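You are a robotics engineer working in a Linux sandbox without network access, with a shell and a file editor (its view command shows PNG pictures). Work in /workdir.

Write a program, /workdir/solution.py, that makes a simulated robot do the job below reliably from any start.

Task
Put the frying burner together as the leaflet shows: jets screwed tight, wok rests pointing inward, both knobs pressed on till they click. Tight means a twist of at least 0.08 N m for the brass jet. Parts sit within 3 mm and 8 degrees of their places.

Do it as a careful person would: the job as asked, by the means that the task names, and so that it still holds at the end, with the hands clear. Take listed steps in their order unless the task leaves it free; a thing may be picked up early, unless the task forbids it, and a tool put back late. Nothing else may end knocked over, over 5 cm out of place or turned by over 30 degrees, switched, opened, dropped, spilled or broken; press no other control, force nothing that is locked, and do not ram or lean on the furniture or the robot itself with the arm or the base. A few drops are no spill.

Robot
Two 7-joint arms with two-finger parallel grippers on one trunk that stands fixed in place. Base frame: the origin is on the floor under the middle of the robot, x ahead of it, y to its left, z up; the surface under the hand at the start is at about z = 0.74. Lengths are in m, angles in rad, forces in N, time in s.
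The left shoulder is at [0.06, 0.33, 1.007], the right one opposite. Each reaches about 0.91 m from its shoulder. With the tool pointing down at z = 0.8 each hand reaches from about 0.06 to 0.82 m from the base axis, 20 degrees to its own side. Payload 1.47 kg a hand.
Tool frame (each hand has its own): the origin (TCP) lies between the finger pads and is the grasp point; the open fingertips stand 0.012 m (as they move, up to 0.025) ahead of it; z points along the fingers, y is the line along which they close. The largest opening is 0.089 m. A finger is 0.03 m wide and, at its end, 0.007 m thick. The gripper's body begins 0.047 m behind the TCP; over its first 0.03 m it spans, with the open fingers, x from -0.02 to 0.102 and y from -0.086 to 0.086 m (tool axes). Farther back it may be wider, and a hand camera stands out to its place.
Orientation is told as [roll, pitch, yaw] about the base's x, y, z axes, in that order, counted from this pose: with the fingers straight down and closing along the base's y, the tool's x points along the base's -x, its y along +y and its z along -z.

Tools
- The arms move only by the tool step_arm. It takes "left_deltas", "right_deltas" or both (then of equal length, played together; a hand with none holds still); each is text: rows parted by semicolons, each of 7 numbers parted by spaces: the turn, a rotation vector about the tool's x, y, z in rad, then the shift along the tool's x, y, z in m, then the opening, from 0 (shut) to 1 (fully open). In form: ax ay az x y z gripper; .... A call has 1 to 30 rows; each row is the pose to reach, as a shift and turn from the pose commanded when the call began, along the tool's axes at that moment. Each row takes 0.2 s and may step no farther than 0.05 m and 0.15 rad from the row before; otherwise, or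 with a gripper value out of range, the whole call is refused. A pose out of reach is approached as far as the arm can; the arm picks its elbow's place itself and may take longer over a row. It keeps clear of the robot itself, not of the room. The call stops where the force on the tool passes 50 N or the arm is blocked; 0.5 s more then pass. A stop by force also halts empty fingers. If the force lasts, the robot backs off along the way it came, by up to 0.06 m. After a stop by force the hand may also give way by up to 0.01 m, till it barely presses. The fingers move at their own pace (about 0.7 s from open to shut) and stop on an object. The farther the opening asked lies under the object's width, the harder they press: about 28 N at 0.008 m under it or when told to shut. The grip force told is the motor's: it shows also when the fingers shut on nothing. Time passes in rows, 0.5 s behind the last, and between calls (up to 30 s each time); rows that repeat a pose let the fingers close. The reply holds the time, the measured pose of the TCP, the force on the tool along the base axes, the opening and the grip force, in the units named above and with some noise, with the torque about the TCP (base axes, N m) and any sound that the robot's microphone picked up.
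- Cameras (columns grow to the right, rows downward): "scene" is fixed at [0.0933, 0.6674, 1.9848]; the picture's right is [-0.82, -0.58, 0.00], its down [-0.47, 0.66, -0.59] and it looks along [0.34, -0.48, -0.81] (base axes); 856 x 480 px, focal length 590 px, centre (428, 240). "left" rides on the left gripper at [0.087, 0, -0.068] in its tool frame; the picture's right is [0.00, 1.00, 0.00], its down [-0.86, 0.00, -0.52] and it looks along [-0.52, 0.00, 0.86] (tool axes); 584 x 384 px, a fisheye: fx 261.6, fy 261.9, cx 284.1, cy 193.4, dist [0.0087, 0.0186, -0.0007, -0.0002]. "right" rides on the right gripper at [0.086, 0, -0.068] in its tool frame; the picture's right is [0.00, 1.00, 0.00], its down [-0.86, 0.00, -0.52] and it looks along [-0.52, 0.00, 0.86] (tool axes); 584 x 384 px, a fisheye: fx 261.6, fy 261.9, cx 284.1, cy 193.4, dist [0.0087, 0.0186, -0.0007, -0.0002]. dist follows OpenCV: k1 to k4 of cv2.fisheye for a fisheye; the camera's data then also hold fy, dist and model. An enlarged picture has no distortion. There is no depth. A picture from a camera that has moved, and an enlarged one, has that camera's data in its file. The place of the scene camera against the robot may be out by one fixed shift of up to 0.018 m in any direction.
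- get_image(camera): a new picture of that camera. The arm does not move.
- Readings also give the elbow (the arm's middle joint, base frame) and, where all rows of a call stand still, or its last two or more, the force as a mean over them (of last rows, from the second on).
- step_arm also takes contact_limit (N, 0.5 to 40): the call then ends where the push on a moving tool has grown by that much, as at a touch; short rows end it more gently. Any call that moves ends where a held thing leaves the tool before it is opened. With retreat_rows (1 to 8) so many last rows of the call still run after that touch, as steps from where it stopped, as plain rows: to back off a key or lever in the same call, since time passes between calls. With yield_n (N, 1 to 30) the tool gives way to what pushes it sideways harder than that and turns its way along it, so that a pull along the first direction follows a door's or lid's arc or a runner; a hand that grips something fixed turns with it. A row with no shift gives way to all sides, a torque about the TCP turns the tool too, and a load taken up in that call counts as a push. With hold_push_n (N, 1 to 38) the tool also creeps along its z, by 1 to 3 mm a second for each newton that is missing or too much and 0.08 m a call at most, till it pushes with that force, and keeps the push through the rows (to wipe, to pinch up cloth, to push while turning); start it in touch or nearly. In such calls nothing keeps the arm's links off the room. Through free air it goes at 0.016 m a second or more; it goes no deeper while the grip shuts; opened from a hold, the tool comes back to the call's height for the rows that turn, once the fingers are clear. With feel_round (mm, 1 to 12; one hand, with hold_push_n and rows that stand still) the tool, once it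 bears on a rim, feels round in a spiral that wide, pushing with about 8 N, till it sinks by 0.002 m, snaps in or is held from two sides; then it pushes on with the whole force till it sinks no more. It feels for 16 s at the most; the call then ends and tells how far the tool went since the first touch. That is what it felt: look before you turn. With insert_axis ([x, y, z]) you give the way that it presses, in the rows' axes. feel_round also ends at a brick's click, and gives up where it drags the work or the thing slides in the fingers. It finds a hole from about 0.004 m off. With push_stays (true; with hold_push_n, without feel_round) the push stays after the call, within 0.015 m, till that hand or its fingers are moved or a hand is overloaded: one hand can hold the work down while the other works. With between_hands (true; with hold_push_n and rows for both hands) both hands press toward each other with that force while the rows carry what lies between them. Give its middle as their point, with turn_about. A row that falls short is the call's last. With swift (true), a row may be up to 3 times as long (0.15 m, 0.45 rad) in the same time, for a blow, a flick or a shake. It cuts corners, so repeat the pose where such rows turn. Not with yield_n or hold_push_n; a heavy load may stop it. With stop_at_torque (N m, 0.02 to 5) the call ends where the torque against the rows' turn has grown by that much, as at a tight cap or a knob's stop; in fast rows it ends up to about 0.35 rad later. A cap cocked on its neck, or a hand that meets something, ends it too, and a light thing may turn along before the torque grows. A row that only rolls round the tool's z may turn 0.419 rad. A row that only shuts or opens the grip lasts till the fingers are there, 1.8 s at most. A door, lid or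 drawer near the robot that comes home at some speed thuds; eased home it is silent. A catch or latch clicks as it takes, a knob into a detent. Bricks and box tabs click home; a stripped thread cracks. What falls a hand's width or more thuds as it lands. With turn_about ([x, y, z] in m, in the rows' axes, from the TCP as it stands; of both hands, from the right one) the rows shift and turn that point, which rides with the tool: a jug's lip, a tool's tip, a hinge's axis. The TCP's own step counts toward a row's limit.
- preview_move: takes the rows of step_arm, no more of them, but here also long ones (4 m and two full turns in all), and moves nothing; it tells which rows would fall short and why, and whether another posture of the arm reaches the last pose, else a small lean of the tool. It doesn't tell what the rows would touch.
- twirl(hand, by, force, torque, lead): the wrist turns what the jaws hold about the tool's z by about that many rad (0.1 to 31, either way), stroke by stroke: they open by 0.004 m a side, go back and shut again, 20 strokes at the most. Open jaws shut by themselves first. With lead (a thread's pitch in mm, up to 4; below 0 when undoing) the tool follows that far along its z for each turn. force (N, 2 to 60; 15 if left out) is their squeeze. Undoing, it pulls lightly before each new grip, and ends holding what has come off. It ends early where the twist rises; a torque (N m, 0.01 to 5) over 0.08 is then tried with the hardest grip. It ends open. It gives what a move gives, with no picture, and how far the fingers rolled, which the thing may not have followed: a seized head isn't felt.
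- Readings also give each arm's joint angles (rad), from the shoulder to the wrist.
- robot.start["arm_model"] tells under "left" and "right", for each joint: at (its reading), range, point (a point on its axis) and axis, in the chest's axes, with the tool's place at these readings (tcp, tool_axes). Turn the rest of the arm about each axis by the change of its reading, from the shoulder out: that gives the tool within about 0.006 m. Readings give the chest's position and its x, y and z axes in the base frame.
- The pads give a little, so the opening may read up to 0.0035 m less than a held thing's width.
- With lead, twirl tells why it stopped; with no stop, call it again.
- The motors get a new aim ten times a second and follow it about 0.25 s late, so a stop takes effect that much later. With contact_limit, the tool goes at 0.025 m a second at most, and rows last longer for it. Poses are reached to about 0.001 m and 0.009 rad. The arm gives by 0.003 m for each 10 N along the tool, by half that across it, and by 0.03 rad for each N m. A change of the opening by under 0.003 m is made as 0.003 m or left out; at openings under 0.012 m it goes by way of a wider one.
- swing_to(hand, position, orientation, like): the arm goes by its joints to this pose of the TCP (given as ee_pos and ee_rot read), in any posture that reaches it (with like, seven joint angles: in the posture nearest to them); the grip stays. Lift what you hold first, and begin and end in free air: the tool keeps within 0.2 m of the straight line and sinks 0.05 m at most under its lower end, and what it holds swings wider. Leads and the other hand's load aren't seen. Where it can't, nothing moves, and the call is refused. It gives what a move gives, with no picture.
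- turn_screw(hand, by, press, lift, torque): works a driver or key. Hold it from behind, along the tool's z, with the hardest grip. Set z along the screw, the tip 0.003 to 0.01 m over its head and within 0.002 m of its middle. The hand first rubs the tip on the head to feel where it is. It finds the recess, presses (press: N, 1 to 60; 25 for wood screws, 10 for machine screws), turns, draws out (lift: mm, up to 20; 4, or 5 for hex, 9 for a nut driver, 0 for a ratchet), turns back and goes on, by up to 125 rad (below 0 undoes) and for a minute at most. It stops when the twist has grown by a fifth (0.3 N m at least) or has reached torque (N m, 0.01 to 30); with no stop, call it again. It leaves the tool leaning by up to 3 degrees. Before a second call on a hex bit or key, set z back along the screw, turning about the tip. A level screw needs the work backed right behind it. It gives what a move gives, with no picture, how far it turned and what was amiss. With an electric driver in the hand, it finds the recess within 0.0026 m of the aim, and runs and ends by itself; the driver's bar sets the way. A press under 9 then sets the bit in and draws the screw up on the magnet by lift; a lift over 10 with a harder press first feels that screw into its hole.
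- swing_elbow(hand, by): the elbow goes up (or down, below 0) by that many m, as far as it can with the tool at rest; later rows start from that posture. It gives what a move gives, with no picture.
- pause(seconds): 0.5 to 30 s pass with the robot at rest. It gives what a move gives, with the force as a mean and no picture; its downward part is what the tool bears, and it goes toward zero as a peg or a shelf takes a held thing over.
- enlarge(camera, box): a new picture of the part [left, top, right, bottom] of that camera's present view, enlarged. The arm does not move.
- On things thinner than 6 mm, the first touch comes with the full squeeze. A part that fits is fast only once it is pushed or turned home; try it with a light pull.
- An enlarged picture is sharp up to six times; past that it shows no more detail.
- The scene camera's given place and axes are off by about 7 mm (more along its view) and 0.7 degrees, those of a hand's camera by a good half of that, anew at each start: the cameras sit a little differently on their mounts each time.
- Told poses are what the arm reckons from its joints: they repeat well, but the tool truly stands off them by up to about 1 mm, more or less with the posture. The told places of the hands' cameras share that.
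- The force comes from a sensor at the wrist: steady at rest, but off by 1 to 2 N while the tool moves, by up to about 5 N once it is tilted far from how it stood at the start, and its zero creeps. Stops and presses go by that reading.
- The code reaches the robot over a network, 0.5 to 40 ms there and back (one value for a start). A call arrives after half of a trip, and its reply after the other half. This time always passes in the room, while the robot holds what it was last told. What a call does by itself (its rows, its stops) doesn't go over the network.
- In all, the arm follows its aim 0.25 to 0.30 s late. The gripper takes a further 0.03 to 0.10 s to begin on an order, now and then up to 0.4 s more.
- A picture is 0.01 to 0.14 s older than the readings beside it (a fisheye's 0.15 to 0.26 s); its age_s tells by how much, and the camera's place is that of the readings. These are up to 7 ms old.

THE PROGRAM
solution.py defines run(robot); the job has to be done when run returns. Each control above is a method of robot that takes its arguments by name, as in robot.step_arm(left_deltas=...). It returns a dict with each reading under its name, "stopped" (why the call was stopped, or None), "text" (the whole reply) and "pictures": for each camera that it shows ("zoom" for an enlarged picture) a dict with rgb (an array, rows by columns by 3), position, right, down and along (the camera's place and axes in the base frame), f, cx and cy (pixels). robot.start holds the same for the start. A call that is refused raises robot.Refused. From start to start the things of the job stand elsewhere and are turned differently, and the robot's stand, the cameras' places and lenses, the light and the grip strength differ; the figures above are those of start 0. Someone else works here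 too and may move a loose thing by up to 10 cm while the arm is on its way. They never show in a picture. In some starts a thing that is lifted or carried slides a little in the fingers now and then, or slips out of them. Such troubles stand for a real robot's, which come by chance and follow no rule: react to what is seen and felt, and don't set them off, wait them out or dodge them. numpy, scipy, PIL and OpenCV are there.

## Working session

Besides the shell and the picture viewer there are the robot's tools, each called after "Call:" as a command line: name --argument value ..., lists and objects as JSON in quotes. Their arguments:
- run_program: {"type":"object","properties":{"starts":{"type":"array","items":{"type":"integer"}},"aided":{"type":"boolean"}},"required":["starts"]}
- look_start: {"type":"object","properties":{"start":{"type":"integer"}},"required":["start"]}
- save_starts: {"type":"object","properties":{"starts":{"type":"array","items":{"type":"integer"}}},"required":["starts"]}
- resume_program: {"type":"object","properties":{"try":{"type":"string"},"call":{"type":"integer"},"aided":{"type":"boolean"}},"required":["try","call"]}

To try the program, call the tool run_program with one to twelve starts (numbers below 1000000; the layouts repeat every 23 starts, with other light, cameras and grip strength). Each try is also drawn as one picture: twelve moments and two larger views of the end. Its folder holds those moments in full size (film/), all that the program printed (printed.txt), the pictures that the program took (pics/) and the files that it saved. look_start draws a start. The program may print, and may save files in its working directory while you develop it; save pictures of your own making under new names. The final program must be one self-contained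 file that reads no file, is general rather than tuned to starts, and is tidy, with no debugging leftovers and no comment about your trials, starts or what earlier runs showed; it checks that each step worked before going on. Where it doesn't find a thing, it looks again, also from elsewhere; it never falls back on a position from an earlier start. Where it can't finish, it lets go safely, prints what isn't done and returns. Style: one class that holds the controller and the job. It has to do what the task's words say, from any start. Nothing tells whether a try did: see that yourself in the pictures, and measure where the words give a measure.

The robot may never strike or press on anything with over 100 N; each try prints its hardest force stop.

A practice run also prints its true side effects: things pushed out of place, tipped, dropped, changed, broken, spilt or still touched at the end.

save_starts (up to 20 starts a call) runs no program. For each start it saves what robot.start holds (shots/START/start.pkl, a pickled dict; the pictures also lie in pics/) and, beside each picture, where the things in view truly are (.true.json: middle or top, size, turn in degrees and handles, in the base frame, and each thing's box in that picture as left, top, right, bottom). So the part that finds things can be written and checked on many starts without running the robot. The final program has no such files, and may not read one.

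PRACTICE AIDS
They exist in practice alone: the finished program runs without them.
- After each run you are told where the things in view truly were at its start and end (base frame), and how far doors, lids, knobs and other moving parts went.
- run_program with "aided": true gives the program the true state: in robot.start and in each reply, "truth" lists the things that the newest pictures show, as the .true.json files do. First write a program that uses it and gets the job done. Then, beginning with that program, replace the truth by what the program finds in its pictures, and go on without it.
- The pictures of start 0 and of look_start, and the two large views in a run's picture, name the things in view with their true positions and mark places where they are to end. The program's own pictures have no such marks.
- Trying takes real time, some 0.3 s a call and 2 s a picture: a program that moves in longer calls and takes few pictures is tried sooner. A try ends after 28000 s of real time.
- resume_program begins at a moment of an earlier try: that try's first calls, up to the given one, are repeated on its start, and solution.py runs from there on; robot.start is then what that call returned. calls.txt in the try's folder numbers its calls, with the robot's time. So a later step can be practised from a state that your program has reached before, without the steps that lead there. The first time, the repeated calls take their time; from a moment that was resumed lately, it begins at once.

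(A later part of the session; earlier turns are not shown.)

```bash
cd /workdir && cat dev/build.sh && wc -l dev/src/*.py && cat dev/src/00_head.py dev/src/10_geom.py
```

```text
#!/bin/bash
# usage: dev/build.sh [experiment.py]  -> solution.py ; always refreshes dev/core.py
cd /workdir; cat dev/src/*.py > dev/core.py; cp dev/core.py solution.py
if [ -n "$1" ]; then cat "$@" >> solution.py; fi
python3 -m py_compile solution.py && wc -l solution.py
   89 dev/src/00_head.py
  144 dev/src/10_geom.py
  109 dev/src/20_move.py
   62 dev/src/30_cam.py
  152 dev/src/40_fit.py
  148 dev/src/50_find.py
  201 dev/src/60_plan.py
  905 total
"""Assembles the frying burner as its leaflet shows.

The hand cameras are calibrated on the burner base, the loose parts are found in a survey of the
table, and each part is then measured from close by, gripped, measured again in the fingers, fitted
under force control and checked in a picture.  Poses are 4 x 4 matrices; shapes are given in mm.
"""
from itertools import product
from types import SimpleNamespace as Record

import cv2
import numpy as np
from scipy.spatial import ConvexHull
from scipy.spatial.transform import Rotation

MM = 0.001
HANDS = ('left', 'right')
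SIDE = {'left': 1, 'right': -1}
TOOL_DOWN = np.diag([-1.0, 1.0, -1.0, 1.0])
FULL_OPENING = 0.0887
WRIST_BEHIND, WRIST_ASIDE, WRIST_REACH = 0.247, 0.076, 0.640
WORK_AREA = ((-0.43, 0.33), (-0.58, 0.58))      # about the middle of the burner base
DECK, DISC = 0.050, 0.127      # height and radius of the burner base
STUD_CIRCLE = 0.040
SOCKET_CIRCLE = 0.100
STEMS = {'red knob': (-0.148, 0.027), 'black knob': (-0.148, -0.027)}
SURE, LIKELY = 0.45, 0.25      # agreement between a shape's edges and the pictures
VERBOSE = False  # DEV

# How many there are of each thing, its order of symmetry, the cue that gives it away from above,
# and the radii (mm) between which that cue shows.
THINGS = {
    'rack': (1, 2, 'cream', 0, 50),
    'head': (1, 6, 'brass', 34, 46),
    'shield': (1, 24, 'any', 64, 78),
    'seal': (1, 24, 'red', 14, 25),
    'red knob': (1, 24, 'red', 0, 14),
    'rest': (4, 1, 'dark', 0, 12),
    'black knob': (1, 24, 'dark', 0, 14),
    'jet': (6, 24, 'brass', 0, 7),
    'spreader': (1, 24, 'any', 0, 20),
}

# Ways to grip: the point between the pads (mm), the turns of the fingers round the part and their
# roll (degrees), the width and how far the fingertips reach past the point (mm), and a handicap.
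# Grips with a handicap of MAKESHIFT serve only to get a part out of a tight spot.
MAKESHIFT = 3.0
KNOB_GRIPS = [((0, 0, 26), (0,), 0, 34, (6, 9), 0)]
GRIPS = {
    'seal': [((0, 0, 4.5), (0,), 0, 50, (2.8,), 0)],
    'head': [((0, 0, 28), range(0, 60, 15), 0, 32, (9, 5), 0), ((40, 0, 21.5), range(0, 360, 30), 0, 8, (4.5,), MAKESHIFT)],
    'jet': [((0, 0, 21.5), (0,), 0, 16, (5, 8), 0), ((0, 0, 15.5), (0,), 90, 31, (6,), MAKESHIFT)],
    'spreader': [((0, 0, 23.5), (0,), 0, 50, (7, 4), 0)],
    'shield': [((0, 71, 33), (0, 180), 0, 4.4, (11, 7), 0)],
    'rest': [((0, 0, 60), (0, 180), 0, 11.8, (14, 7), 0), ((12.9, 0, 51), (90, 270), 0, 53.7, (6, 4), 0.6)],
    'red knob': KNOB_GRIPS,
    'black knob': KNOB_GRIPS,
}
GAPS = ((0.005, 0.0), (0.0028, 0.35))      # between a part and each open finger, and the cost
LEANS = (0, 5, 10, 15, 20, 27, 35, 45, 55, 70, 90, 110, 135, 180)


class BurnerJob:
    """The controller of both arms, and the job that they do."""

    def __init__(self, robot):
        self.robot = robot
        self.now = dict(robot.start)
        self.shapes = self.make_shapes()
        chest = np.array(self.now['chest position'])
        self.shoulder = {h: chest + self.now['arm_model'][h]['point'][0] for h in HANDS}
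        self.offset = {h: np.zeros(3) for h in HANDS}
        self.aim = {h: self.tool(h) for h in HANDS}
        self.opening = {h: self.now[h + '_width'] for h in HANDS}
        self.mount_error = {h: np.eye(4) for h in HANDS}
        self.lens, self.mount, self.views = {}, {}, []
        for hand in HANDS:
            data = (robot.start['pictures'] if hand in robot.start['pictures']
                    else robot.get_image(camera=hand)['pictures'])[hand]
            self.mount[hand] = np.linalg.inv(self.tool(hand)) @ self.told_camera(data)
            self.lens[hand] = self.picture(hand, data)
            self.views.append(self.lens[hand])
        self.table = 0.74
        self.base = None
        self.fixtures = []      # the burner base and the leaflet
        self.things = []        # loose parts, fitted parts and the jet rack
        self.active = None      # the hand that is out over the table
        self.held = None        # the part in the fingers
        self.in_hand = None     # its pose in the tool frame
        self.hulls = {}

    # ------------------------------------------------------------------ poses and shapes

    @staticmethod
    def frame(place=(0, 0, 0), yaw=0.0, pitch=0.0, roll=0.0):
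        pose = np.eye(4)
        pose[:3, :3] = Rotation.from_euler('xyz', [roll, pitch, yaw]).as_matrix()
        pose[:3, 3] = place
        return pose

    @staticmethod
    def nudge(change):
        """The pose made of a shift (first three numbers) and a rotation vector."""
        pose = np.eye(4)
        pose[:3, :3] = cv2.Rodrigues(np.asarray(change[3:6], float))[0]
        pose[:3, 3] = change[:3]
        return pose

    @staticmethod
    def difference(start, end):
        """Shift and rotation vector that lead from one pose to another, in the first one's axes."""
        step = np.linalg.inv(start) @ end
        return np.r_[step[:3, 3], Rotation.from_matrix(step[:3, :3]).as_rotvec()]

    @staticmethod
    def apply(pose, points):
        return np.asarray(points) @ pose[:3, :3].T + pose[:3, 3]

    @staticmethod
    def shifted(pose, x=0.0, y=0.0, z=0.0):
        pose = pose.copy()
        pose[..., :3, 3] += (x, y, z)
        return pose

    @staticmethod
    def wrap(angle, period=2 * np.pi):
        return (angle + period / 2) % period - period / 2

    @staticmethod
    def yaw_of(pose):
        return np.arctan2(-pose[..., 0, 1], pose[..., 1, 1])

    @staticmethod
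    def lathe(profile, sides=32, at=(0, 0)):
        turn = np.arange(sides) * 2 * np.pi / sides
        return np.array([(at[0] + r * np.cos(a), at[1] + r * np.sin(a), z) for r, z in profile for a in turn])

    @staticmethod
    def tube(inner, outer, low, high, sides):
        return [np.array([(r * np.cos(a), r * np.sin(a), z) for r in (inner, outer) for z in (low, high)
                          for a in np.array([i, i + 1]) * 2 * np.pi / sides]) for i in range(sides)]

    @staticmethod
    def block(xs, ys, zs):
        return np.array(list(product(xs, ys, zs)), float)

    @staticmethod
    def slab(outline, half):
        """An outline in x and z, drawn out along y."""
        return np.array([(x, y, z) for x, z in outline for y in (-half, half)], float)

    @staticmethod
    def shape(solids, spacing=None):
        """A union of convex solids; with a spacing also points along its edges, each with the
        edge's direction and the normals of the two faces that meet there."""
        solids = [np.asarray(s, float) * MM for s in solids]
        hulls = [ConvexHull(s) for s in solids]
        planes = [np.unique(h.equations.round(7), axis=0) for h in hulls]
        middles = np.array([s.mean(0) for s in solids])
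        radii = np.array([np.linalg.norm(s - m, axis=1).max() for s, m in zip(solids, middles)])
        shape = Record(solids=solids, planes=planes, middles=middles, radii=radii, corners=np.vstack(solids))
        shape.centre = np.average(middles, axis=0, weights=[h.volume for h in hulls])
        if spacing:
            rows = []
            for k, (solid, hull) in enumerate(zip(solids, hulls)):
                normals = hull.equations[:, :3]
                for i, side in product(range(len(normals)), range(3)):
                    j = hull.neighbors[i, side]
                    if j > i and normals[i] @ normals[j] < 0.9999:
                        a, b = solid[np.delete(hull.simplices[i], side)]
                        length = np.linalg.norm(b - a)
                        count = max(1, round(length / (spacing * MM)))
                        rows += [[k, *(a + t * (b - a)), *((b - a) / length), *normals[i], *normals[j]]
                                 for t in (np.arange(count) + 0.5) / count]
            rows = np.array(rows)
            for k, p in enumerate(planes):
                rows = rows[(rows[:, 0] == k) | ((rows[:, 1:4] @ p[:, :3].T + p[:, 3]).max(1) > 1e-5)]
            shape.points, shape.tangents, shape.face_a, shape.face_b = np.split(rows[:, 1:], 4, axis=1)
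        return shape

    def make_shapes(self):
        lathe, tube, block, slab, corner = self.lathe, self.tube, self.block, self.slab, 1 / np.cos(np.pi / 6)
        base = [lathe([(126.8, 40), (126.8, 49), (125.8, 50)], 96), *tube(61.9, 66.5, 49, 56, 48),
                lathe([(12 * corner, 49), (12 * corner, 69.3), (10.7 * corner, 71.5)], 6),
                block((-181.2, -130), (-51, 51), (0, 36))]
        base += [lathe([(3.9, 35), (3.9, 52.6), (2.8, 54)], 24, np.array(at) / MM) for at in STEMS.values()]
        feet = [block((-168, -144), (-80, -50), (0, 24))]
        for quarter in range(4):
            turn = self.frame(yaw=np.pi / 4 + quarter * np.pi / 2)
            feet.append(self.apply(turn, block((100, 160), (-15, 15), (0, 11))))
            feet.append(self.apply(turn, block((100, 130), (-15, 15), (0, 45))))
            for sign, (half, span, axes) in product((1, -1), ((16.5, 11.5, [0, 1, 2]), (11.5, 20.7, [1, 0, 2]))):
                wall = [(half, 49), (half + 4.2, 49), (half + 4.2, 62), (half + 1.5, 62), (half, 60.5)]
                wall = slab([(sign * x, z) for x, z in wall], span)[:, axes]
                base.append(self.apply(turn, wall + (SOCKET_CIRCLE / MM, 0, 0)))
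        studs = [lathe([(4, 13), (4, 24.5), (3, 26)], 24, at) for at in lathe([(STUD_CIRCLE / MM, 0)], 6)[:, :2]]
        knob = self.shape([lathe([(12, 0), (12, 21)]), lathe([(17, 20), (17, 30.5), (15.6, 32)])], 1.5)
        return {
            'base': self.shape(base, 4),
            'plain base': self.shape([base[0], *base[49:53]], 4),
            'leaflet': self.shape([slab([(0, 0), (137, 259), (139, 258), (2, 0)], 211),
                                   block((2, 205), (-210, 210), (0, 1))], 10),
            'rack': self.shape([block((-73.7, 73.7), (-49, 49), (0, 7.5)),
                                *(lathe([(3, 7), (3, 17)], 4, at) for at in product((-50, 0, 50), (-25, 25)))], 3),
            'feet': self.shape(feet),
            'seal': self.shape(tube(14.5, 25, 0, 8, 48), 2),
            'head': self.shape([lathe([(54, 0), (54, 14)], 96), lathe([(16, 13), (16, 35), (15, 36)]),
                                lathe([(5, 35), (5, 50.5), (4, 52)], 24), *studs], 2),
            'jet': self.shape([lathe([(8.25 * corner, 0), (8.25 * corner, 14)], 6),
                               lathe([(8, 13), (8, 25.8), (6.2, 31)]), lathe([(3.6, 30), (3.6, 31.1)], 24)], 1),
            'spreader': self.shape([lathe([(13, 0), (13, 22)]),
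                                    lathe([(25, 21), (25, 26), (24, 27), (15, 29.2), (4, 30.2)], 48)], 2),
            'shield': self.shape(tube(69.9, 72.7, 0, 40, 96), 5),
            'rest': self.shape([block((-15.8, 15.8), (-10.9, 10.9), (0, 16.2)), block((-14, 12), (-5.9, 5.9), (15, 47)),
                                slab([(-14, 45.8), (39.7, 45.8), (39.7, 54.8), (-4.4, 81.6), (-14, 81.6)], 5.9)], 2),
            'red knob': knob,
            'black knob': knob,
        }

    @staticmethod
    def fingertip(width):
        """How far the fingertips stand ahead of the TCP at this opening."""
        return np.sqrt(0.055 ** 2 - (width / 2 - 0.009) ** 2) - 0.0297

    def hand_solids(self, width):
        """The fingers and the gripper's body, in mm and in the tool frame."""
        tip, pad = self.fingertip(width) / MM, width / 2 / MM
        solids = [self.block((-27, 27), (-55, 55), (-150, -45))]
        for mirror in ((1, 1, 1), (1, -1, 1)):
            link = [(pad + 1, tip - 44), (pad + 17, tip - 42), (pad + 52, tip - 64), (pad + 52, tip - 80), (25, -75)]
            solids += [self.block((-15, 15), (pad, pad + 7.2), (tip - 48, tip)) * mirror,
                       self.block((-9, 9), (pad + 7, pad + 13.7), (tip - 48, tip - 12)) * mirror,
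                       self.slab(link, 16)[:, [1, 0, 2]] * mirror]
        return solids
```

```bash
cd /workdir && cat dev/src/20_move.py dev/src/30_cam.py dev/src/40_fit.py
```

```text
    # ------------------------------------------------------------------ moving the arms

    def call(self, control, **arguments):
        reply = getattr(self.robot, control)(**arguments)
        self.now.update(reply)
        return reply

    def tool(self, hand):
        roll, pitch, yaw = self.now[hand + '_ee_rot']
        return self.frame(self.now[hand + '_ee_pos'] + self.offset[hand], yaw, pitch, roll) @ TOOL_DOWN

    def arm_state(self, hand, poses):
        """How far the wrist is from the shoulder, and the heading of the arm, for tool poses."""
        axis = poses[..., :3, 2]
        arm = poses[..., :3, 3] - WRIST_BEHIND * axis - self.shoulder[hand]
        along = (arm * axis).sum(-1)
        across = np.linalg.norm(arm - along[..., None] * axis, axis=-1)
        return np.hypot(along, across - WRIST_ASIDE), np.arctan2(arm[..., 1], arm[..., 0])

    def wrist_turn(self, hand, poses):
        """The last joint's turn from the middle of its range, and the tool's yaw that has no jump there."""
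        middle = self.arm_state(hand, poses)[1] + SIDE[hand] * np.pi
        turn = self.wrap(self.yaw_of(poses) - middle)
        return turn, middle + turn

    def coordinates(self, hand, pose, present=False):
        roll, pitch, yaw = Rotation.from_matrix((pose @ TOOL_DOWN)[:3, :3]).as_euler('xyz')
        turn, near = self.wrist_turn(hand, pose)
        if present:
            near += SIDE[hand] * self.now[hand + '_joint angles'][6] - turn
        return np.r_[pose[:3, 3], near + self.wrap(yaw - near), pitch, roll]

    def path(self, hand, goals, stride, swing):
        """Poses along straight lines through the goals; the wrist turns the way that its range allows."""
        here, poses = self.coordinates(hand, self.aim[hand], present=True), []
        for goal in goals:
            there = self.coordinates(hand, goal)
            if abs(self.wrap(there[3] - here[3])) < 0.1 and np.linalg.norm(there[:2] - here[:2]) < 0.03:
                there[3] = here[3] + self.wrap(there[3] - here[3])
            way = there - here
            count = int(max(np.linalg.norm(way[:3]) / stride, np.abs(way[3:]).sum() / swing)) + 1
            for t in np.arange(1, count + 1) / count:
                point = here + t * way
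                poses.append(self.frame(point[:3], *point[3:]) @ TOOL_DOWN)
            here = there
        return poses

    def rows(self, hand, poses, widths):
        """Poses and openings in the form that step_arm takes, with no jump in the rotation vector."""
        rows, last = [], np.zeros(3)
        for pose, width in zip(poses, widths):
            step = self.difference(self.aim[hand], pose)
            other = step[3:] * (1 - 2 * np.pi / max(np.linalg.norm(step[3:]), 1e-9))
            last = min((step[3:], other), key=lambda turn: np.linalg.norm(turn - last))
            rows.append(' '.join(f'{v:.5f}' for v in (*last, *step[:3], np.clip(width / FULL_OPENING, 0, 1))))
        return ';'.join(rows)

    def play(self, hand, poses, widths=None, **options):
        """Runs through the poses; tells whether that went to the end without a stop."""
        widths = [self.opening[hand]] * len(poses) if widths is None else widths
        while poses:
            turned = np.cumsum([np.linalg.norm(self.difference(a, b)[3:])
                                for a, b in zip([self.aim[hand]] + poses[:29], poses)])
            count = len(turned) if options.get('stop_at_torque') else int((turned < 4.4).sum())
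            reply = self.call('step_arm', **{hand + '_deltas': self.rows(hand, poses[:count], widths)}, **options)
            self.opening[hand] = widths[count - 1]
            error = self.difference(poses[count - 1], self.tool(hand))
            if reply['stopped'] or 'hold_push_n' in options or np.linalg.norm(error[:3]) > 0.003:
                self.aim[hand] = self.tool(hand)
            else:
                self.aim[hand] = poses[count - 1] @ self.nudge(0.4 * error)
            if reply['stopped']:
                return False
            poses, widths = poses[count:], widths[count:]
        return True

    def move(self, hand, *goals, width=None, settle=0, stride=0.045, swing=0.14, **options):
        if width is not None:
            self.opening[hand] = min(width, FULL_OPENING)
        poses = self.path(hand, goals, stride, swing)
        return self.play(hand, poses + poses[-1:] * settle, **options)

    def set_fingers(self, hand, width):
        self.opening[hand] = min(width, FULL_OPENING)
        self.play(hand, [self.aim[hand]] * 2)
        return self.now[hand + '_width']

    def down_pose(self, place, yaw, lean=0.0):
        return self.frame(place, yaw, lean) @ TOOL_DOWN

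    def fly(self, hand, goal, width=None, settle=3):
        """Takes the empty hand to a pose above everything on the table."""
        here = self.aim[hand]
        rise = [self.shifted(here, z=0.17 + self.table - here[2, 3])] if here[2, 3] < self.table + 0.16 else []
        if rise:
            self.move(hand, *rise)
        return self.move(hand, goal, width=width, settle=settle, swing=0.3, swift=True)

    def park(self, hand):
        place = (0.30, 0.44 * SIDE[hand], self.table + 0.30)
        self.fly(hand, self.down_pose(place, SIDE[hand] * 1.2), FULL_OPENING, settle=0)

    def use(self, hand):
        """Makes room for this hand."""
        for other in HANDS:
            if other != hand and self.active in (other, None):
                self.park(other)
        self.active = hand

    # ------------------------------------------------------------------ cameras

    @staticmethod
    def told_camera(data):
        pose = np.eye(4)
        axes = np.column_stack([data['right'], data['down'], data['along']])
        pose[:3, :3] = Rotation.from_matrix(axes).as_matrix()
        pose[:3, 3] = data['position']
        return pose

    def picture(self, hand, data):
        told = self.told_camera(data)
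        return Record(hand=hand, told=told, tool=told @ np.linalg.inv(self.mount[hand]),
                      width=self.now[hand + '_width'], rgb=np.asarray(data['rgb']), cache={},
                      focal=np.array([data['f'], data.get('fy', data['f'])]),
                      centre=np.array([data['cx'], data['cy']]),
                      fisheye=np.array(data['dist']) if data.get('model') == 'fisheye' else None)

    def camera(self, view):
        return self.shifted(view.told @ self.mount_error[view.hand], *self.offset[view.hand])

    def project(self, view, points, camera=None):
        points = np.asarray(points)
        inverse = np.linalg.inv(self.camera(view) if camera is None else camera).astype(points.dtype)
        x, y, z = (inverse[:3, :3] @ points.reshape(-1, 3).T + inverse[:3, 3:]).reshape(3, *points.shape[:-1])
        if view.fisheye is None:
            scale = 1 / np.maximum(z, 1e-4)
        else:
            radius = np.sqrt(x * x + y * y) + 1e-9
            angle = np.arctan2(radius, z)
            scale = angle * np.polyval(np.array([*view.fisheye[::-1], 1], points.dtype), angle * angle) / radius
        (fx, fy), (cx, cy) = view.focal.tolist(), view.centre.tolist()
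        return np.stack([cx + fx * x * scale, cy + fy * y * scale], -1)

    def ray(self, view, pixel):
        flat = (np.asarray(pixel, float) - view.centre) / view.focal
        if view.fisheye is not None:
            angle = bent = np.linalg.norm(flat) + 1e-12
            for _ in range(8):
                angle = bent / np.polyval([*view.fisheye[::-1], 1], angle * angle)
            flat = flat * np.tan(min(angle, 1.5)) / bent
        return self.camera(view)[:3, :3] @ np.r_[flat, 1.0]

    def on_level(self, view, pixel, height):
        """Where the line of sight through a pixel meets a level plane."""
        origin, ray = self.camera(view)[:3, 3], self.ray(view, pixel)
        return origin + ray * (height - origin[2]) / min(ray[2], -1e-3)

    def snap(self, hand):
        return self.picture(hand, self.robot.get_image(camera=hand)['pictures'][hand])

    def zoom(self, hand, points, border=12):
        """An enlarged picture of the part of the present view that holds these points."""
        lens = self.lens[hand]
        pixels = self.project(lens, points, self.tool(hand) @ self.mount[hand] @ self.mount_error[hand])
        size = np.array(lens.rgb.shape[1::-1])
        low, high = np.clip(pixels.min(0), 0, size), np.clip(pixels.max(0), 0, size)
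        half = int(np.clip((high - low).max() / 2 + border, 50, 150))
        middle = np.clip((low + high) / 2, half, size - half).astype(int)
        box = [int(v) for v in (*(middle - half), *(middle + half))]
        return self.picture(hand, self.robot.enlarge(camera=hand, box=box)['pictures']['zoom'])

    # ------------------------------------------------------------------ matching shapes to pictures

    @staticmethod
    def blocked(shape, points, eye):
        """Which points the shape hides from the eye; all in the shape's frame."""
        way = eye - points
        length = np.linalg.norm(way, axis=1)
        way = way / length[:, None]
        apart = shape.middles - points[:, None]
        along = np.clip((apart * way[:, None]).sum(2), 0, length[:, None])
        near = ((apart - along[..., None] * way[:, None]) ** 2).sum(2) < shape.radii ** 2
        hidden = np.zeros(len(points), bool)
        for k in np.flatnonzero(near.any(0)):
            rays, planes = np.flatnonzero(near[:, k] & ~hidden), shape.planes[k]
            rate = way[rays] @ planes[:, :3].T + 1e-12
            meet = -(points[rays] @ planes[:, :3].T + planes[:, 3] + 2e-5) / rate
            enter = np.where(rate < 0, meet, 3e-4).max(1, initial=3e-4)
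            hidden[rays] = enter < np.minimum(np.where(rate > 0, meet, 9).min(1), length[rays])
        return hidden

    def unseen(self, view, points, others=()):
        """Which points lie outside the picture, behind the fingers or behind other things."""
        camera = self.camera(view)
        pixels, sight = self.project(view, points), points - camera[:3, 3]
        hidden = ((pixels < 3) | (pixels > np.array(view.rgb.shape[1::-1]) - 4)).any(1)
        hidden |= sight @ camera[:3, 2] < 0.53 * np.linalg.norm(sight, axis=1)
        hidden |= self.project(self.lens[view.hand], points, camera)[:, 1] > 350
        if 'fingers' not in view.cache:
            view.cache['fingers'] = self.shape(self.hand_solids(view.width)[1:])
        fingers = Record(shape=view.cache['fingers'], pose=self.shifted(view.tool, *self.offset[view.hand]))
        for other in (fingers, *others):
            inverse = np.linalg.inv(other.pose)
            hidden[~hidden] = self.blocked(other.shape, self.apply(inverse, points[~hidden]),
                                           self.apply(inverse, camera[:3, 3]))
        return hidden

    def outline(self, view, shape, pose, others=(), most=900):
        """The points of a shape's rims and creases that a view shows, with their directions."""
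        eye = self.apply(np.linalg.inv(pose), self.camera(view)[:3, 3])
        front_a, front_b = (((eye - shape.points) * face).sum(1) > 0 for face in (shape.face_a, shape.face_b))
        crease = (shape.face_a * shape.face_b).sum(1) < 0.9
        chosen = np.flatnonzero((front_a ^ front_b) | (front_a & front_b & crease))
        chosen = chosen[::len(chosen) // most + 1]
        chosen = chosen[~self.unseen(view, self.apply(pose, shape.points[chosen]), others)]
        chosen = chosen[~self.blocked(shape, shape.points[chosen], eye)]
        return shape.points[chosen], shape.tangents[chosen]

    def normals(self, view, points, tangents):
        """The pixels of edge points, and the directions across their edges in the picture."""
        pixels = self.project(view, points)
        along = self.project(view, points + 1e-4 * tangents) - pixels
        along /= np.linalg.norm(along, axis=-1, keepdims=True) + 1e-12
        return pixels, along[..., ::-1] * (1, -1)

    @staticmethod
    def sample(image, pixels):
        pixels = np.float32(pixels)
        return cv2.remap(image, pixels[..., 0], pixels[..., 1], cv2.INTER_LINEAR, borderMode=cv2.BORDER_REPLICATE)

    @staticmethod
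    def smooth(view):
        if 'smooth' not in view.cache:
            view.cache['smooth'] = cv2.GaussianBlur(np.float32(view.rgb), (0, 0), 0.8 if view.fisheye is not None else 1.1)
        return view.cache['smooth']

    def edge_field(self, view, blur=0):
        """For each pixel how surely an edge passes there, as a vector at twice the edge's angle."""
        if blur not in view.cache:
            if blur:
                view.cache[blur] = cv2.GaussianBlur(self.edge_field(view), (0, 0), blur)
            else:
                down, right = np.gradient(np.log(self.smooth(view) + 25), axis=(0, 1))
                power = (right ** 2 + down ** 2).sum(2, keepdims=True)
                field = np.dstack([(right ** 2 - down ** 2).sum(2), (2 * right * down).sum(2)])
                view.cache[blur] = field / (power + max(6 * np.median(power), 4e-4))
        return view.cache[blur]

    def agreement(self, shape, pose, views, others=(), shifts=((0, 0, 0),), blur=0, most=300):
        """How well the pictures show a shape's edges at a pose, from 0 to 1, for each of some shifts."""
        total, count = np.zeros(len(shifts)), 1e-9
        for view in views:
            points, tangents = self.outline(view, shape, pose, others, most)
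            if len(points) > 8:
                points = self.apply(pose, points)
                x, y = self.normals(view, points, tangents @ pose[:3, :3].T)[1].T
                pixels = self.project(view, np.float32(points) + np.float32(shifts)[:, None])
                field = self.sample(self.edge_field(view, blur), pixels)
                total += field[..., 0] @ (x * x - y * y) + field[..., 1] @ (2 * x * y)
                count += len(points)
        return total / (count + 20)

    def sweep(self, shape, poses, views, others=(), span=0.012, step=0.002, blur=1):
        """The best of some poses, each also shifted over a level grid, and its agreement."""
        line = np.arange(-span, span + step / 2, step)
        shifts = self.block(line, line, [0])
        scores = np.array([self.agreement(shape, pose, views, others, shifts, blur, 160) for pose in poses])
        best, shift = np.unravel_index(scores.argmax(), scores.shape)
        return self.shifted(poses[best], *shifts[shift]), scores.max()

    def find_edges(self, view, points, tangents, reach):
        """The nearest clear edge across each point's own: its pixel, its normal and a weight."""
        pixels, across = self.normals(view, points, tangents)
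        steps = np.arange(-reach - 1, reach + 1.01, 0.5)
        line = pixels[:, None] + steps[:, None] * across[:, None]
        along = across[:, None, ::-1] * (1, -1)
        profile = sum(self.sample(self.smooth(view), line + k * along) for k in (-1.5, 0, 1.5)) / 3
        slope = np.linalg.norm(profile[:, 2:] - profile[:, :-2], axis=2) * 100 / (profile[:, 1:-1].mean(2) + 40)
        before, here, after = slope[:, :-2], slope[:, 1:-1], slope[:, 2:]
        merit = ((here >= before) & (here > after)) * np.minimum(here, 10) * np.exp(-(steps[2:-2] / reach) ** 2)
        best = np.arange(len(points)), merit.argmax(1)
        bend = np.minimum(before[best] - 2 * here[best] + after[best], -1e-6)
        offset = steps[2:-2][best[1]] + np.clip(0.25 * (before[best] - after[best]) / bend, -0.5, 0.5)
        weight = np.clip(here[best] / 8, 0, 1) * (merit[best] > 0) * (here[best] > 1.5)
        return pixels + offset[:, None] * across, across, weight

    def fit(self, shape, pose, views, others=(), slack=(0.01, 0.01, 0, 0, 0, 0.3), reaches=(4, 2, 1),
            axes=None, calibrate=None):
        """Moves a shape till its edges lie on those in the pictures, looking for them within each
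        of the reaches (mm) in turn.  The slack tells how far it may shift and turn along the given
        axes (level ones through the shape, if none); with calibrate, that hand's camera moves too."""
        axes = self.frame(self.apply(pose, shape.centre)) if axes is None else axes
        local, mount = np.linalg.inv(axes) @ pose, self.mount_error[calibrate or HANDS[0]]
        slack = np.r_[slack, [0.005] * 3 + [0.01] * 3 if calibrate else [0] * 6]
        free, state = np.flatnonzero(slack), np.zeros(12)

        def placed(state):
            if calibrate:
                self.mount_error[calibrate] = mount @ self.nudge(state[6:])
            return axes @ self.nudge(state[:6]) @ local

        def misfit(state):
            pose = placed(state)
            return np.concatenate([((self.project(view, self.apply(pose, points)) - pixels) * across).sum(1) / scale
                                   for view, points, scale, pixels, across, _ in matches])

        for reach in reaches:
            pose, matches = placed(state), []
            for view in views:
                points, tangents = self.outline(view, shape, pose, others)
                if len(points) > 8:
                    distance = np.linalg.norm(self.apply(pose, points).mean(0) - view.told[:3, 3])
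                    pixels = max(1.5, np.ceil(2 * reach * MM * view.focal[0] / distance) / 2)
                    matches.append((view, points, max(0.4, pixels / 5),
                                    *self.find_edges(view, self.apply(pose, points), tangents @ pose[:3, :3].T, pixels)))
            for _ in range(4 if matches else 0):
                error = misfit(state)
                slopes = np.column_stack([(misfit(state + 1e-6 * np.eye(12)[k]) - error) / 1e-6 for k in free])
                weights = 0.1 * np.concatenate([match[-1] for match in matches]) / (1 + error ** 2)
                state[free] -= np.linalg.solve(slopes.T * weights @ slopes + np.diag(slack[free] ** -2.0),
                                               slopes.T * weights @ error + state[free] / slack[free] ** 2)
        return placed(state)
```

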